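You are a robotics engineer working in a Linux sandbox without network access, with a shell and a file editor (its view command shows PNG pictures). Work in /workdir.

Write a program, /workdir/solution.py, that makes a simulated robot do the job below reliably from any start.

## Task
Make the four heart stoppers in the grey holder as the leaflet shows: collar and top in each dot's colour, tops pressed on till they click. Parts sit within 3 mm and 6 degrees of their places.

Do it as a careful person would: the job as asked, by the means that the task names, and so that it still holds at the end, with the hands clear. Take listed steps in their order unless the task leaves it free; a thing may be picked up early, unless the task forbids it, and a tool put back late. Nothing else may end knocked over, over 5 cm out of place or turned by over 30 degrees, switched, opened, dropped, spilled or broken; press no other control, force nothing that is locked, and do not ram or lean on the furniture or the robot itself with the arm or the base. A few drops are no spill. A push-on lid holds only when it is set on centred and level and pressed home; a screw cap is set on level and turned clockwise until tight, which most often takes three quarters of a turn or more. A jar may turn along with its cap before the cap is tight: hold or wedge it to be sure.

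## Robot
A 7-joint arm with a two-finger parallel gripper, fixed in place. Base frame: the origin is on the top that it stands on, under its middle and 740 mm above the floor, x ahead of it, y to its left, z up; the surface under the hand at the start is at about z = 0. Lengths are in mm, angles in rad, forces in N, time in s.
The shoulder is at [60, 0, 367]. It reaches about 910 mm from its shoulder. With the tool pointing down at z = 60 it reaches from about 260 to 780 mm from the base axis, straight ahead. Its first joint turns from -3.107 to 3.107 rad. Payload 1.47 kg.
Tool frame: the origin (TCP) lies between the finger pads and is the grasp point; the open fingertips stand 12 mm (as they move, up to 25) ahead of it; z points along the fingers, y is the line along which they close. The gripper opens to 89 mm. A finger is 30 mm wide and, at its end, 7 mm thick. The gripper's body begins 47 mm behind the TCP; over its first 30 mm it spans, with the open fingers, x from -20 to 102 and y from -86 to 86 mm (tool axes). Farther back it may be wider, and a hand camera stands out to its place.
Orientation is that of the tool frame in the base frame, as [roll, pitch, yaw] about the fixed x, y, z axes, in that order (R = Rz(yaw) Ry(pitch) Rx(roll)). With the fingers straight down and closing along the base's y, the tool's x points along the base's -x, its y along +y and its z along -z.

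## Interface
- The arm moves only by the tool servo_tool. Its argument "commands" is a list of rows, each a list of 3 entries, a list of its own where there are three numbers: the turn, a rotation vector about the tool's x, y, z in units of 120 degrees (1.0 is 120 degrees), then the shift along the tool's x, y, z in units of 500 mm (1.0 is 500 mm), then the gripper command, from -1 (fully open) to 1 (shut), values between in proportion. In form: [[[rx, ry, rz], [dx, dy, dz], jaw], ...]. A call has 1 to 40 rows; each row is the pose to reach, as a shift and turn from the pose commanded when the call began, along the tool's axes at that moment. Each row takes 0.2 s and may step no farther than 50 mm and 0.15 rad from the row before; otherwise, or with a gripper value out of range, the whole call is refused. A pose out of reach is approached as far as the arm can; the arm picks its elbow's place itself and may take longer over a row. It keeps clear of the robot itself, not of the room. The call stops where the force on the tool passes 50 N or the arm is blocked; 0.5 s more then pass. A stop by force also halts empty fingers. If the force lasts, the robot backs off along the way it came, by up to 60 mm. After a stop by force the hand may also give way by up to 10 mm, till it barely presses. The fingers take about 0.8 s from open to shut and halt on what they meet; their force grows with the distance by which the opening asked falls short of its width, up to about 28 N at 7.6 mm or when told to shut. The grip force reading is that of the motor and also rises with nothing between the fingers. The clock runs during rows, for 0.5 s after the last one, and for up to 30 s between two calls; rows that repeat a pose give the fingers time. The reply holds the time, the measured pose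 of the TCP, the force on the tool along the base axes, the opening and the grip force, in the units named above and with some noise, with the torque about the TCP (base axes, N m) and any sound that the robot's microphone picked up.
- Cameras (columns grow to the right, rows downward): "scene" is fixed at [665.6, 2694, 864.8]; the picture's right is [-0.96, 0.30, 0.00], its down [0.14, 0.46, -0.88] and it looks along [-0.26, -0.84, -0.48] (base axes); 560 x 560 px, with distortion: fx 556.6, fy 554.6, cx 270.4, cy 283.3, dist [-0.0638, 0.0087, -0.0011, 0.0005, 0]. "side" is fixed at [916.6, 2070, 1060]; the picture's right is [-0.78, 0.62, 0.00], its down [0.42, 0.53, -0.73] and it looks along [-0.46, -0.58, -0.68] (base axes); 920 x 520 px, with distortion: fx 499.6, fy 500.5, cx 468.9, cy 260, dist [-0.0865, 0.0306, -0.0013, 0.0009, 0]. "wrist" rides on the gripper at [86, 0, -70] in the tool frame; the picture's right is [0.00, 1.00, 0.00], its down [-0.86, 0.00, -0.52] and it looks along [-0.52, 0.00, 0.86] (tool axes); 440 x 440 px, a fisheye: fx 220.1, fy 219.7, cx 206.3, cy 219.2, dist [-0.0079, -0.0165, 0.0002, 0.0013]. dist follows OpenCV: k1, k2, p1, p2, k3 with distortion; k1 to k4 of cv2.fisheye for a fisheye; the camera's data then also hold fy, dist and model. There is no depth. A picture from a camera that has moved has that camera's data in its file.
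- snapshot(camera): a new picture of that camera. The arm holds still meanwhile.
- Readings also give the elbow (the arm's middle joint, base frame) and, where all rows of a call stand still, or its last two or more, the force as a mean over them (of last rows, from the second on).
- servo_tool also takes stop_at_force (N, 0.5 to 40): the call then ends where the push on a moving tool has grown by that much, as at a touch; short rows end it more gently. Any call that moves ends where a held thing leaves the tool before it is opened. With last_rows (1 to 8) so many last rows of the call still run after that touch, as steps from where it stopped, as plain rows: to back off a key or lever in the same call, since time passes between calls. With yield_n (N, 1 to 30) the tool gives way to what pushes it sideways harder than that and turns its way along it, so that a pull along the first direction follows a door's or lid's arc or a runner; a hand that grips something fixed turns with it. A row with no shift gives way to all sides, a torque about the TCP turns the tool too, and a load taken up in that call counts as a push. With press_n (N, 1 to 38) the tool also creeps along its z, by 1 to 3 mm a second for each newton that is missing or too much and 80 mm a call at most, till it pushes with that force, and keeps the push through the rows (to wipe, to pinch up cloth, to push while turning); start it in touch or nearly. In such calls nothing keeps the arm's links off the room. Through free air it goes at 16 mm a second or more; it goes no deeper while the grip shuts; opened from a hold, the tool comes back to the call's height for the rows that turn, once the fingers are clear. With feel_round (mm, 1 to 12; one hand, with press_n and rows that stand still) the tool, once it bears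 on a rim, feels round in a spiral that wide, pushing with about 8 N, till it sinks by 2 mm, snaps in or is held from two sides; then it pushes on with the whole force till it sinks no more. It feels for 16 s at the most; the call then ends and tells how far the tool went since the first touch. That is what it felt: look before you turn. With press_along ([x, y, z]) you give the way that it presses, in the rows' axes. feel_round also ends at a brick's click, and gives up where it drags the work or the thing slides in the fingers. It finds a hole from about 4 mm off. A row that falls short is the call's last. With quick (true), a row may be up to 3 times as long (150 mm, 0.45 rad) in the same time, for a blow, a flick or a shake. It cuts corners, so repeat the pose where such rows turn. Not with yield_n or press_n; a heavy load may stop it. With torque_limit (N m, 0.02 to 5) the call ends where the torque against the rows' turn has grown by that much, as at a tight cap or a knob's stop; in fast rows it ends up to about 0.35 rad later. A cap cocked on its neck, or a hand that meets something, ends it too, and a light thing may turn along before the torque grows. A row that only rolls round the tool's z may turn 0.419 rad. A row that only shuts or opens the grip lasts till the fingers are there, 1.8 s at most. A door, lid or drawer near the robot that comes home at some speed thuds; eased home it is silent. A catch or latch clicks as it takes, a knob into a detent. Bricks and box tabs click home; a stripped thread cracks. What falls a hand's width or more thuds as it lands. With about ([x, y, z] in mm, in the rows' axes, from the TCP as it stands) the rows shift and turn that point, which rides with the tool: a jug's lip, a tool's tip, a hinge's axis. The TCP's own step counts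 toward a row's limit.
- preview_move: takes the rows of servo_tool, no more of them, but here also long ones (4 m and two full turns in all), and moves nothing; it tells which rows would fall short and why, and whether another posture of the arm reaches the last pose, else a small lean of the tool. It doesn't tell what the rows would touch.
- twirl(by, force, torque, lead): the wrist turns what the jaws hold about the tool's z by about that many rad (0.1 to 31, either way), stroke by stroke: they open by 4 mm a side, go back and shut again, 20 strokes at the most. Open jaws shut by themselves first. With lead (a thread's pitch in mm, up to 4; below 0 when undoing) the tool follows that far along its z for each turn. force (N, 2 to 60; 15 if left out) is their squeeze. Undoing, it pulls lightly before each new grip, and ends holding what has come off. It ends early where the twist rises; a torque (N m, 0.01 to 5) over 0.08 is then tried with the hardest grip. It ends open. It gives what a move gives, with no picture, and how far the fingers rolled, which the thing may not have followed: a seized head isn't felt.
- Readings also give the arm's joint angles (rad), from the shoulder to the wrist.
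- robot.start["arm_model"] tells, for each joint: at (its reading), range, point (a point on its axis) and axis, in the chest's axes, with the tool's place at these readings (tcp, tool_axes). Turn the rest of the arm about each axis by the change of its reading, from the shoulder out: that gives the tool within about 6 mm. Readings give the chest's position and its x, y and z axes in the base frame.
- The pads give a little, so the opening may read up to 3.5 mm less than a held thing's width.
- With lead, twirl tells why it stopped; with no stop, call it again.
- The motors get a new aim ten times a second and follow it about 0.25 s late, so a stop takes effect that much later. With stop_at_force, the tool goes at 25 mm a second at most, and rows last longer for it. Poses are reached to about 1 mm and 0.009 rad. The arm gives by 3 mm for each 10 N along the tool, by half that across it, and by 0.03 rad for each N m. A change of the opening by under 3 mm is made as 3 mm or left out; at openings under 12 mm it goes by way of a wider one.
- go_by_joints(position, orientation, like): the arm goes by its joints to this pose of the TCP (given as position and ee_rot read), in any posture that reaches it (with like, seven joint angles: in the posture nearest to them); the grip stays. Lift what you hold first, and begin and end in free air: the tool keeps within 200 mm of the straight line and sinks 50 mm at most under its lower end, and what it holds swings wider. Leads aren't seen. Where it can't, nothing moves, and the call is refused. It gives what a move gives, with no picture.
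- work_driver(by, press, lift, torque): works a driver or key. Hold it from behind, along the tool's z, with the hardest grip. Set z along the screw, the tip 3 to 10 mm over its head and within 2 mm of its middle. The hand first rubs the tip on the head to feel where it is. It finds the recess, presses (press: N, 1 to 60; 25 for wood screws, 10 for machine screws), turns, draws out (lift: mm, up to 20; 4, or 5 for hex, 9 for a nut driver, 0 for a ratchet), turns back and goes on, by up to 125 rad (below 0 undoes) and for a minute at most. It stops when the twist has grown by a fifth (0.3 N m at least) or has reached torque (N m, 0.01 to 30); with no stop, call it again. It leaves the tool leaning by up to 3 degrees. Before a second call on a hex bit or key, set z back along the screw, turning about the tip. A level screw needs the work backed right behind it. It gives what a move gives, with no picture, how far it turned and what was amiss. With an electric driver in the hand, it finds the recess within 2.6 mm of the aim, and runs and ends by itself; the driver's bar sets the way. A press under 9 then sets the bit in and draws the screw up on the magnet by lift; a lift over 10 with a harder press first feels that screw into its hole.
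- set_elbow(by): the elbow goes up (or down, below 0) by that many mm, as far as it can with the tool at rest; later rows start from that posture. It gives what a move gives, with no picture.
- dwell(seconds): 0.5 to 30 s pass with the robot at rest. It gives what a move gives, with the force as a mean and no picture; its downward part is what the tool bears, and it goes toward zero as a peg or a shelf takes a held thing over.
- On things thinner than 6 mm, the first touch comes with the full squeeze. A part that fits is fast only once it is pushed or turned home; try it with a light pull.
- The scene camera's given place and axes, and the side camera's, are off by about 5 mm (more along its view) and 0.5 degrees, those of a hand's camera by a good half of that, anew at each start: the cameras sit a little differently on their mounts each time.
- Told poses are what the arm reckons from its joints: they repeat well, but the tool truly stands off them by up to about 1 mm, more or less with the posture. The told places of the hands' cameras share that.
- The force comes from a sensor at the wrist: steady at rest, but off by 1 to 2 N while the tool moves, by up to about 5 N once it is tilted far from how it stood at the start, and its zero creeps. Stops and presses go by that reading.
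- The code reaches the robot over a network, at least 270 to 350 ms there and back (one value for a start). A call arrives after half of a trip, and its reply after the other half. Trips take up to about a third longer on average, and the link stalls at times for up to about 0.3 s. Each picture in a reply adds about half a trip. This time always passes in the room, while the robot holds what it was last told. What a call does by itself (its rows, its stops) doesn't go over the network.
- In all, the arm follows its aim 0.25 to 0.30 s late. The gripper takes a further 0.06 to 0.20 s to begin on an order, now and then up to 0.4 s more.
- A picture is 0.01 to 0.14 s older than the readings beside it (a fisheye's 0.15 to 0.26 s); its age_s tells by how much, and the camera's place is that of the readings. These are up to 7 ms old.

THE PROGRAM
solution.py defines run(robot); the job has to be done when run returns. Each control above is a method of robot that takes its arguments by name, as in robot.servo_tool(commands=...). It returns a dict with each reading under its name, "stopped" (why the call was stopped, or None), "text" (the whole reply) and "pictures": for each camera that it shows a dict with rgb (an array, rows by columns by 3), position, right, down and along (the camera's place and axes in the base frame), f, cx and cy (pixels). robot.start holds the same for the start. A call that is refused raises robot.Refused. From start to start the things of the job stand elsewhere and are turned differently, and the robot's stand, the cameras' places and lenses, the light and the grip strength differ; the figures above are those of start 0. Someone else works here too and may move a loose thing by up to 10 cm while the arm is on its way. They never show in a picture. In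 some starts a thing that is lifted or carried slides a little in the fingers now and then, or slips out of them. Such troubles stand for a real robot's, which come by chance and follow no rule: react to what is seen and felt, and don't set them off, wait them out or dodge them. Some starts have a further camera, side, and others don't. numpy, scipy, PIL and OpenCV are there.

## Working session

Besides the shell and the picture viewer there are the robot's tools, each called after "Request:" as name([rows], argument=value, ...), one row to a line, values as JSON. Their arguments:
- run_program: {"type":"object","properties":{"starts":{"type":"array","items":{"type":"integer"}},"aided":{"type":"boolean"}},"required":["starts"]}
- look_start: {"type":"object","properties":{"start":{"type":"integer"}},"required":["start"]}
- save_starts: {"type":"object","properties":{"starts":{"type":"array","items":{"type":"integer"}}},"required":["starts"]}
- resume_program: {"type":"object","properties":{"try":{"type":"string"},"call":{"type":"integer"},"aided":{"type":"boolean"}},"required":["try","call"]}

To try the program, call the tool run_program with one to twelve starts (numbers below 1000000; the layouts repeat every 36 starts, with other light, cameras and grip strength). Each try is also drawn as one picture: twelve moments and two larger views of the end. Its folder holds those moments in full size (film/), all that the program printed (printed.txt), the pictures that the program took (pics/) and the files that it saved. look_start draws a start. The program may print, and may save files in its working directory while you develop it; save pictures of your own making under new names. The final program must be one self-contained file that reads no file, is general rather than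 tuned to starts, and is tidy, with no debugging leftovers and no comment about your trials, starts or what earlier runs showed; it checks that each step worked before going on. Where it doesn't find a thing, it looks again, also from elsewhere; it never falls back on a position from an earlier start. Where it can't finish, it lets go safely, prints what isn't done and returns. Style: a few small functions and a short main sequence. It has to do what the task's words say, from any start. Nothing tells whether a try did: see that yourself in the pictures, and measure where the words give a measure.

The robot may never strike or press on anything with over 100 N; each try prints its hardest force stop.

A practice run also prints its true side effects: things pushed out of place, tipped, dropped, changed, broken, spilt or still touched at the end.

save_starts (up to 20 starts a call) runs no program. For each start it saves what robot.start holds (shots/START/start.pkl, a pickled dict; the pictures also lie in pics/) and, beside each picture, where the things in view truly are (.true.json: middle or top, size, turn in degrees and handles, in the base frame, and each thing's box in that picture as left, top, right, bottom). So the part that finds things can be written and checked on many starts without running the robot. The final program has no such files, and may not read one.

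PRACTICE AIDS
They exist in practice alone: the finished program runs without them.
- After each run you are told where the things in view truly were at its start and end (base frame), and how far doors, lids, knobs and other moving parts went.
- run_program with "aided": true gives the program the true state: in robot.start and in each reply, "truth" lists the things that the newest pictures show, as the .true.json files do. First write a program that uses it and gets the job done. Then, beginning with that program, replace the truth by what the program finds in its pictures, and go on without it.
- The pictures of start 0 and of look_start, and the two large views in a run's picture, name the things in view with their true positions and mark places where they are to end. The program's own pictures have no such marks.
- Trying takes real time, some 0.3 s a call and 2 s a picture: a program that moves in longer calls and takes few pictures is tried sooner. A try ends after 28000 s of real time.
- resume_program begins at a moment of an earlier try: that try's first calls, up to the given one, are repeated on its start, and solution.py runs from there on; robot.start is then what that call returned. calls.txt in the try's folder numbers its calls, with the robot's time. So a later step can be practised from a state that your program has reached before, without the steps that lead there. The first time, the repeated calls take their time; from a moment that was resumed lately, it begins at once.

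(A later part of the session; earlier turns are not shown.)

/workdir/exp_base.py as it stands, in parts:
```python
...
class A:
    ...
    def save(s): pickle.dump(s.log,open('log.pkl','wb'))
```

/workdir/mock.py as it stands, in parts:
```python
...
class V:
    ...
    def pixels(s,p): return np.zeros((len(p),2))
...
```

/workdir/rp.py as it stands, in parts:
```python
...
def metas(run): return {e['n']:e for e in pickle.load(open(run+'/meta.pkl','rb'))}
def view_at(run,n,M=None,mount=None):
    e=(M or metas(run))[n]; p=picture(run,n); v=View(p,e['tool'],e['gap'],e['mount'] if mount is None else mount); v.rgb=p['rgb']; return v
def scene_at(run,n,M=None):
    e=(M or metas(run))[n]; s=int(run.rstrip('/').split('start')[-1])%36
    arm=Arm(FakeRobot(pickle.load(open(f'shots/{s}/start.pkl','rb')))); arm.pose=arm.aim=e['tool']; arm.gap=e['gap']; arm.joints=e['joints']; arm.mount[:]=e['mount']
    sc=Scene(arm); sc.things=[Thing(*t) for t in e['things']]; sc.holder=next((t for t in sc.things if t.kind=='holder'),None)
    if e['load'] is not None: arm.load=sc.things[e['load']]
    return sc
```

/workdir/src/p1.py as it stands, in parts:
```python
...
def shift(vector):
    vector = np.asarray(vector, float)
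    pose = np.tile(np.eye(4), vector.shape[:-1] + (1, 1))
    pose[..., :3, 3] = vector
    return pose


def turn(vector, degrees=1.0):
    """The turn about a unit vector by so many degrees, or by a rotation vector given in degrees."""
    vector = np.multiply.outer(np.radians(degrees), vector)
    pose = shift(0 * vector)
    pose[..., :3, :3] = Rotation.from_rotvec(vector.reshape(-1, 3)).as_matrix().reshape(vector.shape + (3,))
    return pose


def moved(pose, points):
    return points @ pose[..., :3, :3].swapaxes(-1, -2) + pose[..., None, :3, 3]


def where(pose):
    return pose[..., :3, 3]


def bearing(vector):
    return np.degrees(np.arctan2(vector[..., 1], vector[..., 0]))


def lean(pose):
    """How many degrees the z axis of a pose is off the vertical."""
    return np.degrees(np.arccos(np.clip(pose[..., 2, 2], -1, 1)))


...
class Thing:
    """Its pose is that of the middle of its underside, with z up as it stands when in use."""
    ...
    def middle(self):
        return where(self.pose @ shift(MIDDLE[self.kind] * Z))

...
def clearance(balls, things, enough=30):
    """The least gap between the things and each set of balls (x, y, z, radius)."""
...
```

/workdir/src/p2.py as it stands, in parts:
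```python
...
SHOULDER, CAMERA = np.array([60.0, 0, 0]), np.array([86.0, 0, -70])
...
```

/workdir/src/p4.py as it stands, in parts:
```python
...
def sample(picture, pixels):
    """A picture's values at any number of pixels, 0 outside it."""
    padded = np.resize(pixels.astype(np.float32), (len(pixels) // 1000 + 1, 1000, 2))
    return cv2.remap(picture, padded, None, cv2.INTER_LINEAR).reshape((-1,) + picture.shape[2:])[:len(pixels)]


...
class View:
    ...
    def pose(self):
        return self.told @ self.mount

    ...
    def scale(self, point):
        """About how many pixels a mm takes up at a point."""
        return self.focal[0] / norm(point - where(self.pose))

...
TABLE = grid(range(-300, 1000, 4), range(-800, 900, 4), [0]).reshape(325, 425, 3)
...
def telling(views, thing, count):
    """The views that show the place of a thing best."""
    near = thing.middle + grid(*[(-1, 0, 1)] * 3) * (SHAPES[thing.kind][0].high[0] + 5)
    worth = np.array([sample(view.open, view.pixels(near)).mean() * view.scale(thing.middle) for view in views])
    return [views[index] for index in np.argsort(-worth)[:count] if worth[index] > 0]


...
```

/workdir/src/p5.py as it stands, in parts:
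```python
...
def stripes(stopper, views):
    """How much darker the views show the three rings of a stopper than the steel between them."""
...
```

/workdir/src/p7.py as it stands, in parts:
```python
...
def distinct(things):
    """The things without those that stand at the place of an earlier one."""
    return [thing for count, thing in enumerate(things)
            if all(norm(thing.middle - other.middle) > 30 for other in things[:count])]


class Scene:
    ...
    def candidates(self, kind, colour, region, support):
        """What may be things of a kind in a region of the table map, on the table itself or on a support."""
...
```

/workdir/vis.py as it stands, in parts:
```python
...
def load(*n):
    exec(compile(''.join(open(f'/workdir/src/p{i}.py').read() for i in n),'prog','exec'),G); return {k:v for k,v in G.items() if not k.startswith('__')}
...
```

```bash
cd /workdir && cat src/p8.py src/p6.py
```

```text
# ---------------------------------------------------------------- the steps of the job

ENGAGED = {"stopper": 34, "collar": 24, "top": 12}
PECKS = [radius * turn(Z, angle)[:3, 0]
         for radius, step in ((0, 360), (1.7, 60), (0, 360), (3.3, 30)) for angle in range(0, 360, step)]


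def lying_rests(scene, part, spot):
    """Poses in which a lying part can be laid down again, and how hard it then is to grip it for standing it up."""
    if part.kind == "top":
        height, tilt, roll, slope = 10, 93 * np.sign(part.pose[2, 1]), 0, -0.5
    else:
        height, tilt, roll, slope = 14, 77, 90 - bearing(part.pose[2, :2]), -0.75
    rest = shift(height * Z) @ turn(X, tilt) @ turn(Z, roll) @ shift(-MIDDLE[part.kind] * Z)
    poses = shift(spot) @ SPINS[::3] @ rest
    holds, widths, costs, _ = grips(part)
    handy = (2 * abs(holds[:, 2, 2] - slope) - holds[:, 2, 0] + costs).argmin()
    costs, _ = rate(scene.arm, poses @ holds[handy], widths[handy] + 18, scene.others(part), way_back)
    return poses, np.minimum(costs, 8)


def goals_for(scene, part, slots):
    """Where a part may go next: poses, their costs, and the slot of each or None for a rest on the table."""
    spins, rises = FLIPS if part.kind == "top" else SPINS, (2, 12) if part.kind == "stopper" else (0,)
    goals = [(shift(rise * Z) @ scene.holder.pose @ seat(part.kind, slot) @ spin, rise / 8, slot)
             for slot in slots for spin in spins for rise in rises if part.upright or part.kind != "top"]
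    detour = 7 if goals else 0
    for spot, risk in zip(*scene.free_spots(part)):
        goals += [(shift(spot) @ spin, detour + risk + 4 * (part.kind == "stopper"), None) for spin in SPINS[::2]]
        if not part.upright and part.kind != "collar":
            goals += [(pose, detour + risk + 6 + cost, None) for pose, cost in zip(*lying_rests(scene, part, spot))]
    if not goals:
        raise Setback(f"there is no room for the {part}")
    poses, costs, slots = zip(*goals)
    return np.array(poses), np.array(costs), slots


def study(scene, top):
    """Looks closely at a top's faces, to be sure that it is one and how it stands or lies."""
    scene.inspect(top.middle, top.pose[:3, 1] * norm(top.pose[:2, 1]))
    scene.things.remove(top)
    found = scene.search("top", top.colour, looks=1, near=top.middle)
    if not found:
        raise scene.miss(top)
    span = (3, 3, 0, 0, 0, 6) if found[0].upright else (3, 3, 3, 6, 6, 6)
    top.pose = fit(found[0], telling(scene.views, found[0], 5), scene.things, span).pose
    scene.things.append(top)


def sight(scene, part):
    """Finds a part again in a new picture, and checks what stands round it."""
    scene.look()
    part.pose = scene.confirm(part, 5).pose
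    if part.kind == "top":
        part.pose = scene.refit(part, scene.views[-4:], 5).pose
    scene.check_around(part.middle)


def pick(scene, part, grip):
    arm = scene.arm
    arm.jaws(grip.opening)
    arm.travel(way_back(part.pose @ grip.hold, HOVER), grip.joints, scene.things)
    sight(scene, part)
    arm.move(way_back(part.pose @ grip.hold, 50), touch=5)
    if not arm.stopped:
        sight(scene, part)
        arm.move(way_back(part.pose @ grip.hold, 15), part.pose @ grip.hold, step=3, touch=5)
    goal = part.pose @ grip.hold
    if norm(where(arm.pose) - where(goal)) < 3:
        arm.jaws(0)
        if abs(arm.gap - grip.width) < 4:
            part.pose = shift(arm.pose[:3, 1] * (arm.pose[:3, 1] @ (where(arm.pose) - where(goal)))) @ part.pose
            arm.load, arm.grip, scene.views = part, replace(grip, hold=inv(part.pose) @ arm.pose), []
            scene.things.remove(part)
        else:
            arm.jaws(grip.opening)
    arm.move(*[way_back(goal, rise) for rise in (15, HOVER) if way_back(goal, rise)[2, 3] > arm.pose[2, 3]], step=10)
    if not arm.load:
        arm.failures.append(grip.joints)
        raise scene.miss(part, "could not be gripped")


def see_slide(scene):
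    """Finds out from a new picture how far the part has slid down in the fingers, unless the camera looks that way."""
    arm, part, view = scene.arm, scene.arm.load, scene.look()
    ray = where(view.pose) - part.middle
    found = fit(replace(part, pose=straight_up(part.pose, -3)), [view], [], (0, 0, 8, 0, 0, 0))
    if ray[2] < 0.92 * norm(ray) and found.sureness > SURE[part.kind]:
        part.pose, arm.grip.hold = found.pose, inv(found.pose) @ arm.pose


def release(scene):
    """Opens the fingers and rises from the part."""
    arm = scene.arm
    scene.things += [arm.load] if arm.load else []
    arm.load, scene.views = None, []
    arm.jaws(arm.gap + 12)
    arm.move(straight_up(arm.aim, 20), straight_up(arm.aim, HOVER), step=10)


def let_go(scene):
    """Lowers whatever is in the hand till it touches, and leaves it there."""
    scene.arm.move(straight_up(scene.arm.aim, -scene.arm.aim[2, 3]), step=3, touch=3)
    release(scene)


def height_over(arm, goal):
    return arm.load.pose[2, 3] - goal[2, 3]


def set_down(scene, goal):
    """Lowers the part to a rest on the table and leaves it there."""
    arm, part = scene.arm, scene.arm.load
    scene.look()
    scene.check_around(where(goal))
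    arm.move(straight_up(goal @ arm.grip.hold, 20), touch=4)
    arm.move(straight_up(goal @ arm.grip.hold, -8), step=1.2, touch=3)
    if height_over(arm, goal) > 19:
        arm.move(straight_up(goal @ arm.grip.hold, HOVER))
        scene.things.append(Thing("clutter", None, shift(where(goal))))
        raise Setback(f"something is in the way of the {part}")
    release(scene)
    part.pose = shift((where(part.pose) - where(goal)) * [1, 1, 0]) @ goal
    sight(scene, part)


def thread(scene, goal):
    """Lowers the part into its hole or over its stud, trying round the place while it lands on the rim."""
    arm, depth, landings = scene.arm, ENGAGED[scene.arm.load.kind], []
    for offset in PECKS:
        tool = shift(offset) @ goal @ arm.grip.hold
        arm.move(straight_up(tool, max([depth + 8, *np.add(landings, 4)])), step=8, touch=4)
        arm.move(straight_up(tool, -3 * (arm.load.kind != "stopper")), step=1.2, touch=4)
        landings.append(height_over(arm, goal))
        if landings[-1] < 0.6 * max(depth, *landings):
            return
        arm.move(straight_up(arm.aim, 5))
    arm.move(straight_up(arm.aim, 60))
    raise Setback(f"the {arm.load} does not go on")


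def put_in(scene, goal, slot):
    """Puts the part in the hand at its seat; a top is pressed on as hard as the fingers can hold it."""
    arm, part = scene.arm, scene.arm.load
    place = inv(scene.holder.pose) @ goal
    for rise in (HOVER, ENGAGED[part.kind] + 34):
        if rise < HOVER:
            arm.move(straight_up(goal @ arm.grip.hold, rise), touch=5)
        see_slide(scene)
        scene.set_holder(scene.confirm(scene.holder, 3))
        goal = scene.holder.pose @ place
    thread(scene, goal)
    if part.kind == "top":
        landed, clicks = arm.aim, arm.clicks
        arm.move(straight_up(landed, -17), step=1, touch=23)
        arm.move(straight_up(landed, -2))
        if arm.clicks > clicks:
            scene.pressed.add(slot)
    release(scene)
    part.pose = scene.holder.pose @ seat(part.kind, slot)
    scene.look()
    scene.confirm(part, 2)
    part.slot = slot


def press(scene, top):
    """Presses a top that sits on its stud from above, with the fingers shut, till it clicks or is all the way down."""
    arm = scene.arm
    poses = shift((49 + fingertip(0)) * Z) @ top.pose @ FLIPS @ DOWN
    costs, joints = rate(arm, poses, 0, scene.loose("leaflet"), straight_up)
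    home, clicks = poses[costs.argmin()], arm.clicks
    arm.jaws(0)
    arm.travel(straight_up(home, HOVER), joints[costs.argmin()], scene.things)
    scene.look()
    scene.confirm(scene.holder, 3)
    arm.move(straight_up(home, 10), touch=5)
    arm.move(straight_up(home, -28), step=1.3, touch=30)
    down = abs(arm.pose[2, 3] - home[2, 3]) < 3
    arm.move(straight_up(home, 10), straight_up(home, HOVER))
    if arm.clicks == clicks and not down:
        raise Setback(f"the {top} does not click")
    scene.pressed.add(top.slot)


def carry(scene, slots):
    """Takes the part in the hand to one of the slots, or else to a rest on the table."""
    arm, part = scene.arm, scene.arm.load
    goals, costs, slots = goals_for(scene, replace(part, pose=arm.grip.taken), slots)
    cost, best, joints = choose_goal(arm, arm.grip.hold, arm.grip.width, goals, costs, scene.things)
    if not np.isfinite(cost):
        arm.failures.append(arm.grip.joints)
        let_go(scene)
        raise Setback(f"the {part} can be put nowhere as it is held")
    arm.travel(straight_up(goals[best] @ arm.grip.hold, HOVER), joints, scene.things)
    if slots[best] is None:
        set_down(scene, goals[best])
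    else:
        put_in(scene, goals[best], slots[best])


def slots_for(scene, part):
    """The slots that a part may go to now."""
    if part.kind != scene.due:
        return []
    if part.kind == "stopper":
        return [slot for slot in range(4) if slot not in scene.seated("stopper")]
    return [scene.colours.index(part.colour)]


def advance(scene):
    """Takes one part a move further; tops are stood up, the highest first, before the collars that they may lie on."""
    lying = sorted((top for top in scene.loose("top") if not top.upright), key=lambda top: -top.middle[2])
    ready = [part for part in scene.loose(scene.due) if part not in lying]
    for part in ready + lying if scene.due == "stopper" else lying + ready:
        if part.kind == "top":
            study(scene, part)
        slots = slots_for(scene, part)
        grip = choose_grip(scene.arm, part, *goals_for(scene, part, slots)[:2], scene.things)
        if grip:
            pick(scene, part, grip)
            return carry(scene, slots)
    raise Setback("none of the parts needed next can be found and gripped")


def clear_hand(scene):
    """Gets the hand empty, shut and well above the table."""
    arm = scene.arm
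    if arm.load:
        carry(scene, [])
    arm.move(straight_up(arm.aim, max(140 - arm.aim[2, 3], 0)))
    arm.jaws(0)
    if arm.gap > 2:
        let_go(scene)
        arm.jaws(0)


def work(scene):
    """Does the next thing that is to be done; says whether the job is finished."""
    if scene.stale:
        clear_hand(scene)
        scene.survey()
    unpressed = [top for slot, top in scene.seated("top").items() if slot not in scene.pressed]
    if unpressed:
        press(scene, unpressed[0])
    elif scene.due:
        advance(scene)
    else:
        scene.check_seats()
        scene.stale = bool(scene.due)
        return len(scene.pressed) == 4
    return False


def leave(scene):
    """Puts down what is in the hand, and draws the arm up and back."""
    arm = scene.arm
    try:
        clear_hand(scene)
        joints = np.where([1, 0, 0, 0, 0, 0, 1], arm.joints, RAISED)
        arm.travel(arm.model.forward(joints[None])[0][0], joints, scene.things)
    except Setback as setback:
        print("While leaving:", setback)
    if arm.load:
        let_go(scene)


def run(robot):
    scene, setbacks = Scene(Arm(robot)), 0
    for _ in range(80):
        try:
            if setbacks > 10 or work(scene):
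                break
            setbacks = 0
        except Setback as setback:
            print("Setback:", setback)
            setbacks, scene.stale = setbacks + 1, True
    leave(scene)
    undone = [f"{kind} at hole {slot + 1}" for kind in SEAT_HEIGHT for slot in range(4)
              if slot not in (scene.pressed if kind == "top" else scene.seated(kind))]
    print("Not done: " + ", ".join(undone) if undone else "All four heart stoppers are made.")


# ---------------------------------------------------------------- moving

RAISED = np.array([0, -0.37, 0, 2.4, 0, 1.2, 0])


def effort(way):
    return norm(np.diff(way, axis=0) * [3, 4, 3, 3, 1.5, 2, 0.5], axis=1).sum()


class Arm:
    """The robot's controls in terms of poses. It keeps track of the pose last commanded and of the part in the hand."""

    def __init__(self, robot):
        self.robot, self.model, self.mount = robot, Kinematics(robot.start), np.eye(4)
        self.opening, self.load, self.grip, self.clicks, self.failures = 89, None, None, 0, []
        self.note(robot.start, None)

    def note(self, reply, aim):
        self.pose = shift(reply["position"])
        self.pose[:3, :3] = Rotation.from_euler("xyz", reply["ee_rot"]).as_matrix()
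        self.joints, self.gap = np.array(reply["joint angles"]), reply["finger_gap"]
        self.stopped = bool(reply["stopped"]) or "out of reach" in reply["text"]
        self.clicks += "heard: snap" in reply["text"]
        self.aim = self.pose if self.stopped or aim is None else aim
        if self.load:
            self.load.pose = self.pose @ inv(self.grip.hold)
            if self.gap < self.grip.width - 5:
                lost, self.load = self.load, None
                raise Setback(f"the {lost} left the fingers")

    def servo(self, poses, **options):
        steps = inv(self.aim) @ np.array(poses)
        turns = Rotation.from_matrix(steps[:, :3, :3]).as_rotvec(degrees=True) / 120
        rows = [[*row, 1 - self.opening / 44.5] for row in zip(turns.tolist(), (where(steps) / 500).tolist())]
        self.note(self.robot.servo_tool(commands=rows, **options), poses[-1])

    def move(self, *goals, step=20, touch=None):
        """Goes straight from goal to goal, so many mm a row; with touch, till it pushes with so many N."""
        poses = []
        for start, goal in zip((self.aim, *goals), goals):
            rest = inv(start) @ goal
            rotation = Rotation.from_matrix(rest[:3, :3]).as_rotvec(degrees=True)
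            shares = np.linspace(0, 1, int(max(norm(where(rest)) / step, norm(rotation) / 5)) + 2)[1:, None]
            poses += list(start @ shift(shares * where(rest)) @ turn(shares * rotation))
        for some in np.array_split(np.array(poses + poses[-1:]), len(poses) // 32 + 1):
            self.servo(some, **({"stop_at_force": touch} if touch else {}))
            if self.stopped:
                break

    def jaws(self, opening):
        self.opening = float(np.clip(opening, 0, 89))
        self.servo([self.aim] * 3)

    def balls(self):
        """Balls round the hand and what it holds, in the tool frame."""
        held = [replace(self.load, pose=inv(self.grip.hold)).balls] if self.load else []
        return np.vstack([HAND, finger_balls(self.gap), *held])

    def gaps(self, joints, things):
        """How far the arm and its load keep in each posture from the things, and from anything low on the table."""
        balls = np.concatenate([moved_balls(self.model.forward(joints)[0], self.balls()), self.model.balls(joints)], 1)
        return np.minimum(clearance(balls, things), (balls[..., 2] - balls[..., 3]).min(1) - 60)

    def passes(self, start, end, things):
        """Whether the way between two postures is clear; next to its ends it may be as tight as they are."""
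        length = abs(end - start).max()
        gone = np.linspace(0, length, int(length / 0.05) + 2)
        gaps = self.gaps(np.linspace(start, end, len(gone)), things)
        return (gaps + 3 > np.minimum(np.minimum(gaps[0] + 30 * gone, gaps[-1] + 30 * gone[::-1]), 20)).all()

    def detours(self, ways, things):
        """More ways out of a tight place: some of those known, each led on by rising, drawing in or swinging aside."""
        ways = sorted(ways, key=lambda way: norm((way[-1] - RAISED)[1:6]))
        ways = [ways[int(len(ways) * share ** 3)] for share in DICE.random(60)]
        ends = np.array([way[-1] for way in ways])
        steps = np.where([1, 0, 0, 0, 0, 0, 1], 0, RAISED - ends) * DICE.choice([0, 1, 1.5], ends.shape)
        steps += DICE.normal(size=ends.shape) * [0.5, 0, 0, 0.2, 0.1, 0.2, 0.1]
        limits = np.minimum(ends, self.model.low), np.maximum(ends, self.model.high)
        vias = np.clip(ends + steps * DICE.random((60, 1)), *limits)
        roomy = (self.gaps(vias, things) > 20) & (vias[:, 1] > -0.45)
        return [[*way, via] for way, via, good in zip(ways, vias, roomy) if good and self.passes(way[-1], via, things)]

    def route(self, joints, things):
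        """The corners of a short and clear way to a posture."""
        outs, ins = [[self.joints]], [[joints]]
        for _ in range(8):
            pairs = list(itertools.product(outs, ins))
            ways = [np.array(out + back[::-1]) for out, back in pairs]
            halfway = self.gaps(np.array([(out[-1] + back[-1]) / 2 for out, back in pairs]), things)
            hopeful = np.flatnonzero(halfway > 17 * (len(ways) > 1))
            for index in sorted(hopeful, key=lambda index: effort(ways[index]))[:200]:
                if self.passes(pairs[index][0][-1], pairs[index][1][-1], things):
                    return ways[index]
            outs, ins = outs[-30:] + self.detours(outs, things), ins[-30:] + self.detours(ins, things)
        self.failures.append(joints)
        raise NoWay("there is no clear way for the arm")

    def swing(self, pose, joints):
        """Goes to a pose by the joints; where the robot refuses that, the tool is led along the same way."""
        angles = Rotation.from_matrix(pose[:3, :3]).as_euler("xyz").tolist()
        try:
            reply = self.robot.go_by_joints(position=where(pose).tolist(), orientation=angles, like=joints.tolist())
        except self.robot.Refused:
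            self.move(*self.model.forward(np.linspace(self.joints, joints, 12))[0][1:-1], pose)
        else:
            self.note(reply, pose)

    def travel(self, goal, joints, things):
        """Goes to a pose in a posture, past the things."""
        legs = itertools.pairwise(self.route(joints, things))
        stops = np.vstack([np.linspace(a, b, int(abs(b - a)[:6].max() / 0.9) + 2)[1:] for a, b in legs if any(a != b)])
        for pose, stop in zip([*self.model.forward(stops)[0][:-1], goal], stops):
            self.swing(pose, stop)
            if self.stopped:
                self.failures.append(joints)
                raise Setback("the arm was stopped on its way")

    def look(self):
        picture = self.robot.snapshot(camera="wrist")["pictures"]["wrist"]
        return View(picture, self.pose, self.gap, self.mount)
```

```bash
cd /workdir && cat rp.py mont.py dev.py | head -200; ls runs/032_start201 | head -20; ls runs/032_start201/pics | head -5; cat runs/032_start201/printed.txt | tail -30 | cut -c1-300
```

```text
# replay helper: scene at picture n of a run
import pickle,glob,json,numpy as np
from PIL import Image
import vis
globals().update(vis.load(1,2,3,4,5,6,7,8))
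class FakeRobot:
    def __init__(s,start): s.start=start
def pics(run): return sorted(glob.glob(run+'/pics/*_wrist.png'),key=lambda f:int(f.split('/')[-1].split('_')[0]))
def picture(run,n):
    f=pics(run)[n]; p=json.load(open(f[:-4]+'.json')); p=p.get('camera',p); p['rgb']=np.array(Image.open(f).convert('RGB')); return p
def metas(run): return {e['n']:e for e in pickle.load(open(run+'/meta.pkl','rb'))}
def view_at(run,n,M=None,mount=None):
    e=(M or metas(run))[n]; p=picture(run,n); v=View(p,e['tool'],e['gap'],e['mount'] if mount is None else mount); v.rgb=p['rgb']; return v
def scene_at(run,n,M=None):
    e=(M or metas(run))[n]; s=int(run.rstrip('/').split('start')[-1])%36
    arm=Arm(FakeRobot(pickle.load(open(f'shots/{s}/start.pkl','rb')))); arm.pose=arm.aim=e['tool']; arm.gap=e['gap']; arm.joints=e['joints']; arm.mount[:]=e['mount']
    sc=Scene(arm); sc.things=[Thing(*t) for t in e['things']]; sc.holder=next((t for t in sc.things if t.kind=='holder'),None)
    if e['load'] is not None: arm.load=sc.things[e['load']]
    return sc
import sys,glob
from PIL import Image,ImageDraw
def mont(files,out,cols=3,scale=1.0,crop=None,labels=None):
    ims=[Image.open(f).convert('RGB') for f in files]
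    if crop: ims=[i.crop(crop) for i in ims]
    w,h=[int(v*scale) for v in ims[0].size]
    M=Image.new('RGB',(w*cols,h*((len(ims)+cols-1)//cols)))
    for k,(i,f) in enumerate(zip(ims,files)):
        i=i.resize((w,h),Image.BICUBIC); ImageDraw.Draw(i).text((3,3),(labels[k]+' ' if labels else '')+f.split('/')[-1][:24],fill=(0,255,255))
        M.paste(i,(w*(k%cols),h*(k//cols)))
    M.save(out)
if __name__=='__main__':
    d=sys.argv[1]; cols=int(sys.argv[2]); sc=float(sys.argv[3]); fs=sorted(glob.glob(d+'/pics/*_wrist.png'),key=lambda f:int(f.split('/')[-1].split('_')[0]))
    mont([fs[int(n)] for n in sys.argv[4:]],'/workdir/v/m.png',cols,sc,labels=['p'+n for n in sys.argv[4:]])


# ================================================================ DEV ONLY
import pickle, time, traceback, resource
np.set_printoptions(precision=1, suppress=True, linewidth=200)
_L = open("log.txt", "w"); _S = {"n": 0, "truth": [], "meta": [], "clock": 0, "last": {}}
_KIND = {'steel stopper': 'stopper', 'stopper holder': 'holder', 'drilled block': 'block', 'peg board': 'board'}
def _say(*a): print(f"[{_S['clock']:.0f}s p{_S['n']}]", *a, file=_L, flush=True)
def _centre(t): return where(t.pose @ shift({"stopper": 36, "collar": 6, "top": 24.5, "holder": 20, "block": 19, "board": 14}.get(t.kind, 0) * Z))
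def _name(t): return {"top": f"{t.colour} heart top", "collar": f"{t.colour} collar"}.get(t.kind) or {v: k for k, v in _KIND.items()}.get(t.kind)
def _err(t):
    c = [o for o in _S["truth"] if o["name"] == _name(t)]
    s = f"{t} {_centre(t)} lean {lean(t.pose):.0f} sure {t.sureness:.2f}/{t.shown:.0f}"
    if not c: return s
    o = min(c, key=lambda o: norm(np.array(o["centre"]) - _centre(t)))
    return s + f" ERR {_centre(t) - o['centre']} tilt {o['tilt']} dyaw {(bearing(t.pose[:3, 0]) - o['yaw'] + 90) % 180 - 90:.0f}"
class _Proxy:
    def __init__(s, r): s.r = r; s.start = r.start; s.Refused = r.Refused
    def __getattr__(s, name):
        def call(**k):
            t0 = time.time()
            try: rep = getattr(s.r, name)(**k)
            except s.Refused as e: _say("REFUSED", name, e, k if name != "servo_tool" else ""); raise
            _S["wait"] = _S.get("wait", 0) + time.time() - t0
            if name == "snapshot":
                _S["n"] += 1; _S["truth"] = rep.get("truth") or []
                for o in _S["truth"]:
                    if "steel" not in o["name"] and "poured" not in o["name"]:
                        p = _S["last"].get(o["name"])
                        if p and norm(np.subtract(p, o["centre"])) > 2.5 and not (_S.get("held") and _name(_S["held"]) == o["name"]): _say("   TRUTH moved", o["name"], p, "->", o["centre"], o["tilt"]); _S.update({"leaflet": "MOVED"} if "leaflet" in o["name"] else {})
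                        _S["last"][o["name"]] = o["centre"]
            else:
                _S["clock"] = rep["clock"]; _S["calls"] = _S.get("calls", 0) + 1
                _S.setdefault("path", []).append((_S["calls"] + _S["n"], name, rep["clock"], rep["position"], rep["joint angles"], rep["force"], rep["finger_gap"]))
                heard = [l for l in rep["text"].split("\n") if "heard" in l or "out of reach" in l]
                if rep["stopped"] or heard: _say("   ", name, "call", _S["calls"] + _S["n"], rep["position"], "F", rep["force"], "gap", rep["finger_gap"], (rep["stopped"] or "")[:70 if "as was asked" not in (rep["stopped"] or "") else 20], heard)
            return rep
        return call
def _wrap(owner, name, after=None, before=None):
    g = globals(); f = g[name] if owner is None else getattr(owner, name)
    def w(*a, **k):
        if before: before(*a, **k)
        r = f(*a, **k)
        if after: after(r, *a, **k)
        return r
    g.__setitem__(name, w) if owner is None else setattr(owner, name, w)
def _keep(r, scene):
    a = scene.arm
    _S["meta"].append(dict(n=_S["n"], tool=a.pose, gap=a.gap, mount=a.mount.copy(), joints=a.joints, truth=_S["truth"], load=-1 if a.load else None,
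                           things=[(t.kind, t.colour, t.pose, t.slot) for t in scene.things + [a.load] * bool(a.load)]))
_wrap(Scene, "look", _keep)
_wrap(Scene, "survey", lambda r, s: _say("survey done: spots", len(s.spots), "clutter", [t.middle[:2].astype(int).tolist() for t in s.loose("clutter")], "mount", where(s.arm.mount), s.colours), lambda s: _say("SURVEY", s.due))
_wrap(Scene, "sits", lambda r, s, p, k: _say("  sits", p, p.slot, r, _S["fit"]))
def _fitted(r, g, *a): _S["fit"] = _err(r) + f" by {r.middle - g.middle}" if g.slot is not None else None
_wrap(None, "fit", _fitted)
_wrap(Scene, "search", lambda r, s, kind, colour=None, **k: _say("  find", kind, colour, [f"{_centre(t)} l{lean(t.pose):.0f} {t.sureness:.2f}" for t in r]))
_wrap(Scene, "refit", lambda r, s, t, *a: _say("  refit", _err(r), "by", r.middle - t.middle) if not (a[1:] == (3,) and r.sureness > 0.7 * SURE[t.kind] and (t.kind != "holder" or not s.arm.load)) and r.shown > 0 else None)
_wrap(None, "study", lambda r, s, t: _say("  study", _err(t)))
def _pick(s, p, g): _S["held"] = p; _S["last"].pop(_name(p), 0); _say("PICK", p, p.middle, f"cost {g.cost:.1f} width {g.width}/{g.opening} tilt {lean(p.pose @ g.hold @ DOWN):.0f}", g.joints)
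_wrap(None, "pick", lambda r, s, p, g: _say("  gap", s.arm.gap), _pick)
def _pre(s): _S["hold"] = inv(s.arm.grip.hold) @ shift(MIDDLE[s.arm.load.kind] * Z)
def _post(r, s):
    h = inv(s.arm.grip.hold) @ shift(MIDDLE[s.arm.load.kind] * Z); e = _err(s.arm.load)
    _say("  load", e, "by", where(h) - where(_S["hold"]))
_wrap(None, "see_slide", _post, _pre)
_wrap(None, "set_down", None, lambda s, g: _say("SET DOWN", where(g), f"lean {lean(g):.0f} tool tilt {lean(g @ s.arm.grip.hold @ DOWN):.0f}"))
_wrap(None, "put_in", None, lambda s, g, k: _say("PUT IN", k, where(g), f"tool tilt {lean(g @ s.arm.grip.hold @ DOWN):.0f}"))
_wrap(None, "thread", lambda r, s, g: _say("  threaded", f"{height_over(s.arm, g):.1f}", (where(s.arm.load.pose) - where(g))[:2]))
_wrap(None, "press", None, lambda s, t: _say("PRESS", t))
_init = Setback.__init__
Setback.__init__ = lambda s, m: (_say("SETBACK", m), _init(s, m))[1]
_run = run
def run(robot):
    t0 = time.time()
    try: _run(_Proxy(robot))
    except Exception: traceback.print_exc(); traceback.print_exc(file=_L)
    print(f"real {time.time() - t0:.0f} wait {_S.get('wait', 0):.0f} cpu {time.process_time():.0f} pics {_S['n']} clock {_S['clock']} MB {resource.getrusage(0).ru_maxrss // 1024} leaflet {_S.get('leaflet', 'still')}")
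    _L.flush(); pickle.dump(_S["meta"], open("meta.pkl", "wb")); pickle.dump(_S["path"], open("path.pkl", "wb"))
calls.txt
film
film.png
log.txt
meta.pkl
path.pkl
pics
printed.txt
solution.py
000_scene.json
000_scene.png
000_side.json
000_side.png
000_wrist.json
Setback: none of the parts needed next can be found and gripped
Setback: the stopper is no longer where it was
Setback: none of the parts needed next can be found and gripped
Setback: none of the parts needed next can be found and gripped
All four heart stoppers are made.
real 2314 wait 839 cpu 1245 pics 276 clock 2640.8 MB 631 leaflet still
```

```bash
cd /workdir && for r in runs/03[0-2]_*; do echo "$r $(grep -c SETBACK $r/log.txt) $(tail -1 $r/log.txt | cut -c1-20)"; grep SETBACK $r/log.txt | cut -c1-120; done
```

```text
runs/030_start120 0 [1147s p134]   sits 
runs/030_start142 0 [1103s p128]   sits 
runs/030_start143 0 [970s p119]   sits p
runs/030_start150 3 [1450s p188]   sits 
[276s p33] SETBACK the stopper left the fingers
[895s p106] SETBACK the teal top is no longer where it was
[1166s p145] SETBACK the teal top is no longer where it was
runs/030_start157 4 [1596s p201]   sits 
[226s p31] SETBACK the stopper left the fingers
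[475s p61] SETBACK the yellow top could not be gripped
[598s p78] SETBACK the yellow top could not be gripped
[802s p103] SETBACK the yellow top could not be gripped
runs/030_start172 1 [1300s p154]   sits 
[726s p79] SETBACK the red collar could not be gripped
runs/031_start145 4 [1520s p192]   sits 
[201s p29] SETBACK the stopper left the fingers
[405s p55] SETBACK the red top left the fingers
[569s p76] SETBACK the purple top left the fingers
[873s p110] SETBACK the purple top left the fingers
runs/031_start151 1 [1141s p142]   sits 
[383s p46] SETBACK the stopper is no longer where it was
runs/031_start152 0 [1177s p138]   sits 
runs/031_start165 1 [1198s p143]   sits 
[666s p72] SETBACK something is in the way of the teal top
runs/031_start173 1 [1237s p148]   sits 
[400s p51] SETBACK the yellow top is no longer where it was
runs/031_start175 2 [1297s p174]   sits 
[397s p54] SETBACK the yellow top left the fingers
[931s p120] SETBACK the purple collar left the fingers
runs/032_start184 0 [1144s p132]   sits 
runs/032_start194 0 [1093s p123]   sits 
runs/032_start201 4 [2634s p276]   sits 
[811s p87] SETBACK none of the parts needed next can be found and gripped
[1154s p119] SETBACK the stopper is no longer where it was
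[1548s p155] SETBACK none of the parts needed next can be found and gripped
[1877s p187] SETBACK none of the parts needed next can be found and gripped
runs/032_start204 0 [968s p115]   sits p
runs/032_start210 0 [1107s p124]   sits 
runs/032_start212 3 [1534s p206]   sits 
[371s p49] SETBACK the red top is no longer where it was
[524s p74] SETBACK the purple top could not be gripped
[907s p123] SETBACK the yellow top left the fingers
```

```bash
cd /workdir && python mont.py runs/032_start201 4 1.0 26 27 28 29 30 31 32 33 34 35 36 37 && python - <<'E'
import pickle
M={e['n']:e for e in pickle.load(open('runs/032_start201/meta.pkl','rb'))}
seen={}
for n in range(1,44):
    for o in M[n]['truth']:
        if 'steel' in o['name']: seen[tuple(round(x) for x in o['centre'])]=o['tilt']
print(seen)
E
```

```text
{(331, 725, 36): 0, (142, 510, 13): 77, (495, 590, 36): 0, (219, 493, 36): 0}
```

View /workdir/v/m.png

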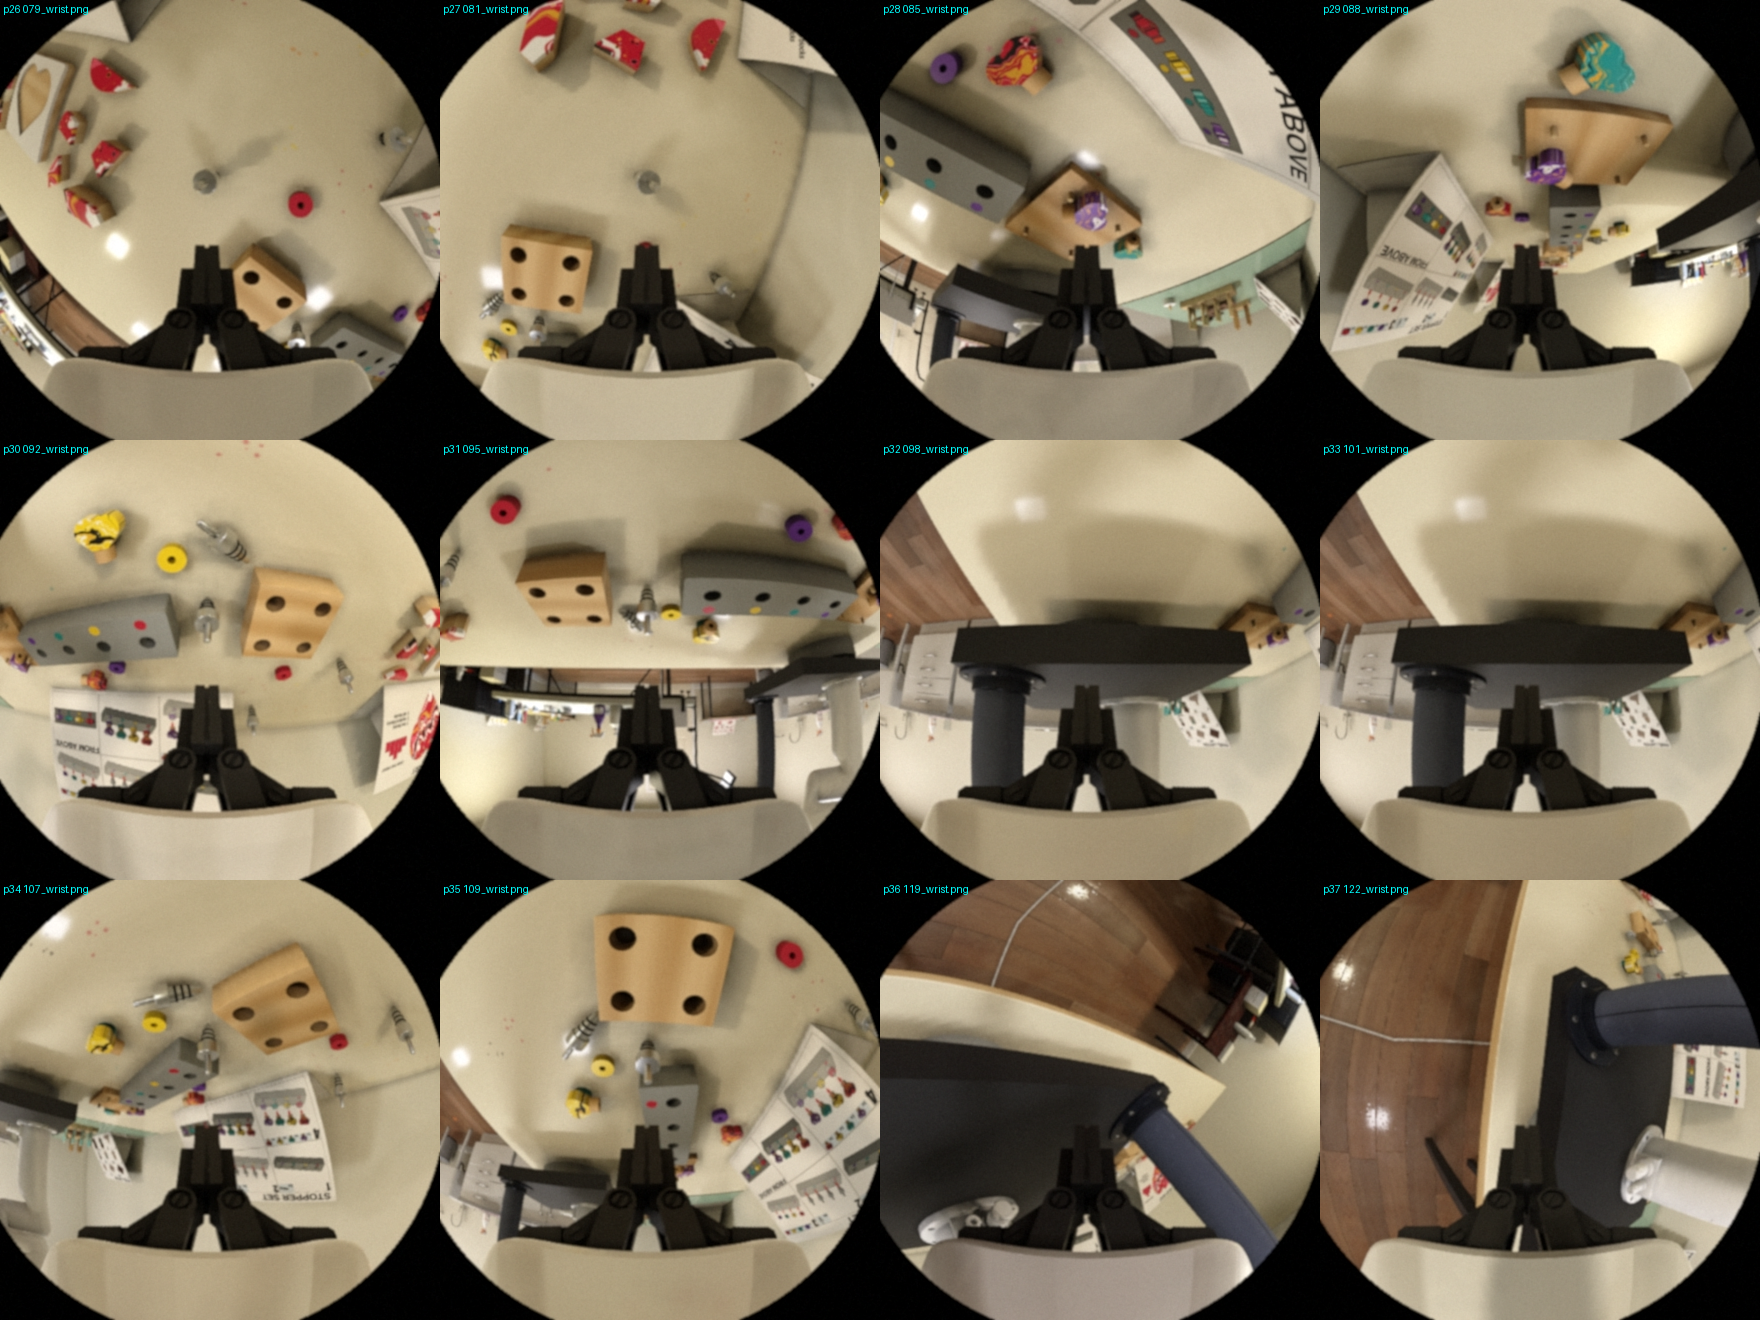

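```bash
cd /workdir && export OMP_NUM_THREADS=1 OPENBLAS_NUM_THREADS=1 && cat > t68.py <<'E'
import sys,time
from rp import *
np.set_printoptions(precision=1,suppress=True,linewidth=200)
run=sys.argv[1]; a,b=int(sys.argv[2]),int(sys.argv[3])
M=metas(run); sc=scene_at(run,b,M); sc.views=[view_at(run,n,M,M[b]['mount']) for n in range(a,b+1)]
sc.things=[t for t in sc.things if not(t.kind=='stopper' and t.slot is None)]
tr={}
for n in range(a,b+1):
    for o in M[n]['truth']:
        if 'steel' in o['name']: tr[tuple(round(x) for x in o['centre'])]=o['tilt']
print(tr)
region=(norm(TABLE-SHOULDER,axis=2)<920)&(norm(TABLE-sc.holder.middle,axis=2)<600)
t0=time.time()
found=distinct(sc.candidates('stopper',None,region,None))
print(time.time()-t0)
for f in found[:12]:
    c=where(f.pose@shift(36*Z)); d=min(norm(c-np.array(k)) for k in tr)
    vs=telling(sc.views,f,5)
    print(c,'lean %.0f sure %.2f stripes %.2f shown %.0f d %.0f'%(lean(f.pose),f.sureness,stripes(f,vs),f.shown,d), [a+sc.views.index(v) for v in vs], 'clr %.0f'%clearance(f.balls,sc.things))
E
python t68.py runs/032_start201 1 25; python t68.py runs/032_start201 1 35; python t68.py runs/032_start201 1 43
```

```text
{(331, 725, 36): 0, (142, 510, 13): 77, (495, 590, 36): 0, (219, 493, 36): 0}
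14.745279312133789
[330.8 725.5  36. ] lean 0 sure 0.47 stripes 0.00 shown 562 d 1 [16, 15, 14, 3, 2] clr 30
[219.5 492.8  36. ] lean 0 sure 0.35 stripes 0.00 shown 770 d 0 [12, 14, 16, 15, 1] clr 29
[327.8 173.1  13.1] lean 77 sure 0.35 stripes 0.01 shown 322 d 339 [21, 22, 18, 23, 12] clr -8
[-126.   144.9   13.1] lean 77 sure 0.32 stripes 0.00 shown 150 d 453 [2, 20, 17, 21, 3] clr 30
[ -4.6 -58.4  13.1] lean 77 sure 0.32 stripes 0.01 shown 30 d 587 [20, 10, 9, 21, 8] clr -15
[ 25.1 -60.6  13.1] lean 77 sure 0.30 stripes -0.00 shown 89 d 582 [20, 21, 10, 9, 8] clr -10
[-32.5 144.9  13.1] lean 77 sure 0.29 stripes -0.00 shown 19 d 405 [13, 2, 3, 21, 1] clr -7
[494.6 589.3  36. ] lean 0 sure 0.29 stripes 0.00 shown 574 d 1 [15, 11, 14, 1, 3] clr 29
[-137.6  -79.1   13.1] lean 77 sure 0.28 stripes 0.00 shown 33 d 652 [10, 9, 8, 13, 21] clr 30
[337.4 135.2  13.1] lean 77 sure 0.21 stripes 0.00 shown 290 d 378 [21, 18, 22, 24, 23] clr -6
[288.7 602.3  13.1] lean 77 sure 0.21 stripes 0.00 shown 466 d 132 [16, 14, 15, 12, 1] clr -10
[148.3 476.9  36. ] lean 0 sure 0.21 stripes 0.00 shown 781 d 41 [14, 12, 16, 17, 11] clr 2
{(331, 725, 36): 0, (142, 510, 13): 77, (495, 590, 36): 0, (219, 493, 36): 0}
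15.212994575500488
[-106.2   85.5   13.1] lean 77 sure 0.61 stripes 0.00 shown 67 d 492 [32, 33, 2, 20, 3] clr -16
[330.6 725.9  36. ] lean 0 sure 0.61 stripes 0.12 shown 800 d 1 [27, 26, 34, 16, 15] clr 30
[142.3 510.   13.1] lean 77 sure 0.51 stripes 0.29 shown 981 d 0 [30, 34, 35, 14, 12] clr 10
[219.5 492.7  36. ] lean 0 sure 0.41 stripes -0.00 shown 992 d 1 [30, 35, 12, 34, 14] clr 29
[336.  148.5  13.1] lean 77 sure 0.37 stripes 0.00 shown 361 d 365 [21, 28, 22, 18, 29] clr -8
[495.4 589.4  36. ] lean 0 sure 0.34 stripes 0.00 shown 673 d 1 [26, 15, 27, 11, 34] clr 29
[  9.6 -59.7  13.1] lean 77 sure 0.33 stripes -0.02 shown 35 d 585 [20, 32, 33, 10, 21] clr -14
[-122.1  134.4   13.1] lean 77 sure 0.33 stripes 0.00 shown 321 d 459 [32, 33, 2, 20, 21] clr 30
[-79.5 140.8  36. ] lean 0 sure 0.28 stripes 0.00 shown 126 d 431 [32, 33, 2, 3, 20] clr -2
[ -1.6 143.8  13.1] lean 77 sure 0.28 stripes 0.00 shown 84 d 393 [32, 33, 13, 29, 19] clr -11
[-145.2  165.3   36. ] lean 0 sure 0.26 stripes 0.00 shown 233 d 449 [32, 33, 2, 17, 20] clr 6
[287.3 617.4  13.1] lean 77 sure 0.21 stripes 0.00 shown 311 d 118 [35, 31, 27, 34, 26] clr -14
{(331, 725, 36): 0, (142, 510, 13): 77, (495, 590, 36): 0, (219, 493, 36): 0}
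16.191752672195435
[330.8 725.9  36. ] lean 0 sure 0.60 stripes 0.11 shown 799 d 1 [27, 26, 34, 16, 15] clr 30
[142.1 510.3  13.1] lean 77 sure 0.52 stripes 0.37 shown 1025 d 0 [30, 38, 34, 35, 39] clr 10
[-80.4 -16.   13.1] lean 77 sure 0.48 stripes -0.00 shown 147 d 571 [36, 43, 42, 32, 33] clr -17
[219.9 492.5  36. ] lean 0 sure 0.47 stripes -0.01 shown 1069 d 1 [38, 30, 35, 12, 14] clr 28
[335.9 148.6  13.1] lean 77 sure 0.37 stripes 0.00 shown 333 d 364 [21, 28, 22, 18, 29] clr -8
[495.4 589.4  36. ] lean 0 sure 0.34 stripes 0.00 shown 673 d 1 [26, 15, 27, 11, 34] clr 29
[ 17.6 145.9  13.1] lean 77 sure 0.33 stripes 0.00 shown 89 d 385 [32, 33, 37, 36, 19] clr -7
[-85.2 -52.1  13.1] lean 77 sure 0.32 stripes 0.01 shown 290 d 606 [36, 43, 42, 32, 33] clr 13
[-98.4 139.7  36. ] lean 0 sure 0.30 stripes 0.00 shown 162 d 442 [37, 36, 32, 33, 2] clr -2
[-79.4 134.4  13.1] lean 77 sure 0.28 stripes 0.01 shown 338 d 436 [32, 33, 36, 37, 2] clr -4
[-100.6   84.4   13.1] lean 77 sure 0.26 stripes 0.00 shown 193 d 490 [36, 37, 32, 33, 43] clr -21
[-100.2    7.3   13.1] lean 77 sure 0.25 stripes -0.00 shown 122 d 558 [36, 43, 42, 32, 33] clr -10
```

```bash
cd /workdir && export OMP_NUM_THREADS=1 OPENBLAS_NUM_THREADS=1 && cat > t69.py <<'E'
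import sys,time
from rp import *
np.set_printoptions(precision=2,suppress=True,linewidth=200)
run=sys.argv[1]; p=np.array(eval(sys.argv[2]),float); ns=[int(x) for x in sys.argv[3:]]
M=metas(run); st=Thing('stopper',None,shift(p)); tiles=[]
for n in ns:
    v=view_at(run,n,M,M[max(M)]['mount']); c=v.pixels(st.middle[None])[0]
    heights=np.arange(9.5,31,3.5)[:,None]
    side = turn(Z, bearing(where(inv(st.pose) @ v.pose)))
    px = v.pixels(moved(st.pose @ side, heights * Z + (5 + heights / 7.5) * X))
    L=np.log(v.rgb.astype(np.float32)+6).mean(2)
    print(n,'scale %.2f'%v.scale(st.middle),'elev %.0f'%np.degrees(np.arcsin((where(v.pose)-st.middle)[2]/norm(where(v.pose)-st.middle))),sample(v.maps['dark'],px),sample(L,px))
    k=5; T=cv2.warpAffine(v.rgb,np.array([[k,0,200-k*c[0]],[0,k,200-k*c[1]]]),(400,400),flags=cv2.INTER_CUBIC)
    for q in px: cv2.circle(T,tuple((k*(q-c)+200).round().astype(int).tolist()),1,(255,0,0),-1)
    tiles.append(T)
while len(tiles)%4: tiles.append(0*tiles[0])
Image.fromarray(np.vstack([np.hstack(tiles[i:i+4]) for i in range(0,len(tiles),4)])).save('v/m.png')
E
python t69.py runs/032_start201 "(219.5,492.8,0)" 12 14 30 31 34 35 38 39 113 114 117 119
```

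```text
12 scale 0.83 elev 48 [0.03 0.18 0.28 0.28 0.26 0.16 0.  ] [4.5  4.26 4.16 4.17 4.19 4.28 4.57]
14 scale 0.83 elev 48 [0.01 0.12 0.23 0.21 0.08 0.13 0.  ] [4.57 4.34 4.23 4.25 4.38 4.33 4.65]
30 scale 0.95 elev 49 [0.13 0.15 0.16 0.1  0.12 0.03 0.  ] [4.48 4.45 4.44 4.5  4.49 4.67 4.95]
31 scale 0.83 elev 31 [0.14 0.16 0.1  0.05 0.02 0.04 0.  ] [4.27 4.26 4.31 4.42 4.52 4.45 4.79]
34 scale 0.83 elev 31 [0.12 0.06 0.04 0.03 0.02 0.09 0.  ] [4.38 4.49 4.49 4.53 4.5  4.41 4.74]
35 scale 0.94 elev 49 [0.21 0.35 0.35 0.28 0.26 0.28 0.01] [4.24 4.11 4.11 4.18 4.2  4.17 4.49]
38 scale 1.32 elev 63 [0.5  0.77 0.19 0.   0.   0.   0.  ] [3.86 3.59 4.17 4.61 4.83 4.89 4.89]
39 scale 0.67 elev 39 [0.11 0.09 0.17 0.19 0.21 0.05 0.  ] [4.47 4.49 4.41 4.39 4.37 4.55 4.74]
113 scale 0.56 elev 45 [0.05 0.2  0.31 0.4  0.46 0.27 0.02] [4.37 4.19 4.08 3.99 3.93 4.13 4.45]
114 scale 0.54 elev 46 [0.14 0.32 0.38 0.34 0.27 0.09 0.  ] [4.34 4.16 4.1  4.14 4.21 4.39 4.61]
117 scale 0.60 elev 37 [0.   0.11 0.18 0.08 0.   0.   0.  ] [4.39 4.18 4.11 4.22 4.38 4.38 4.58]
119 scale 1.08 elev 65 [0.   0.27 0.33 0.22 0.   0.   0.  ] [4.53 4.26 4.2  4.32 4.58 4.74 4.8 ]
```

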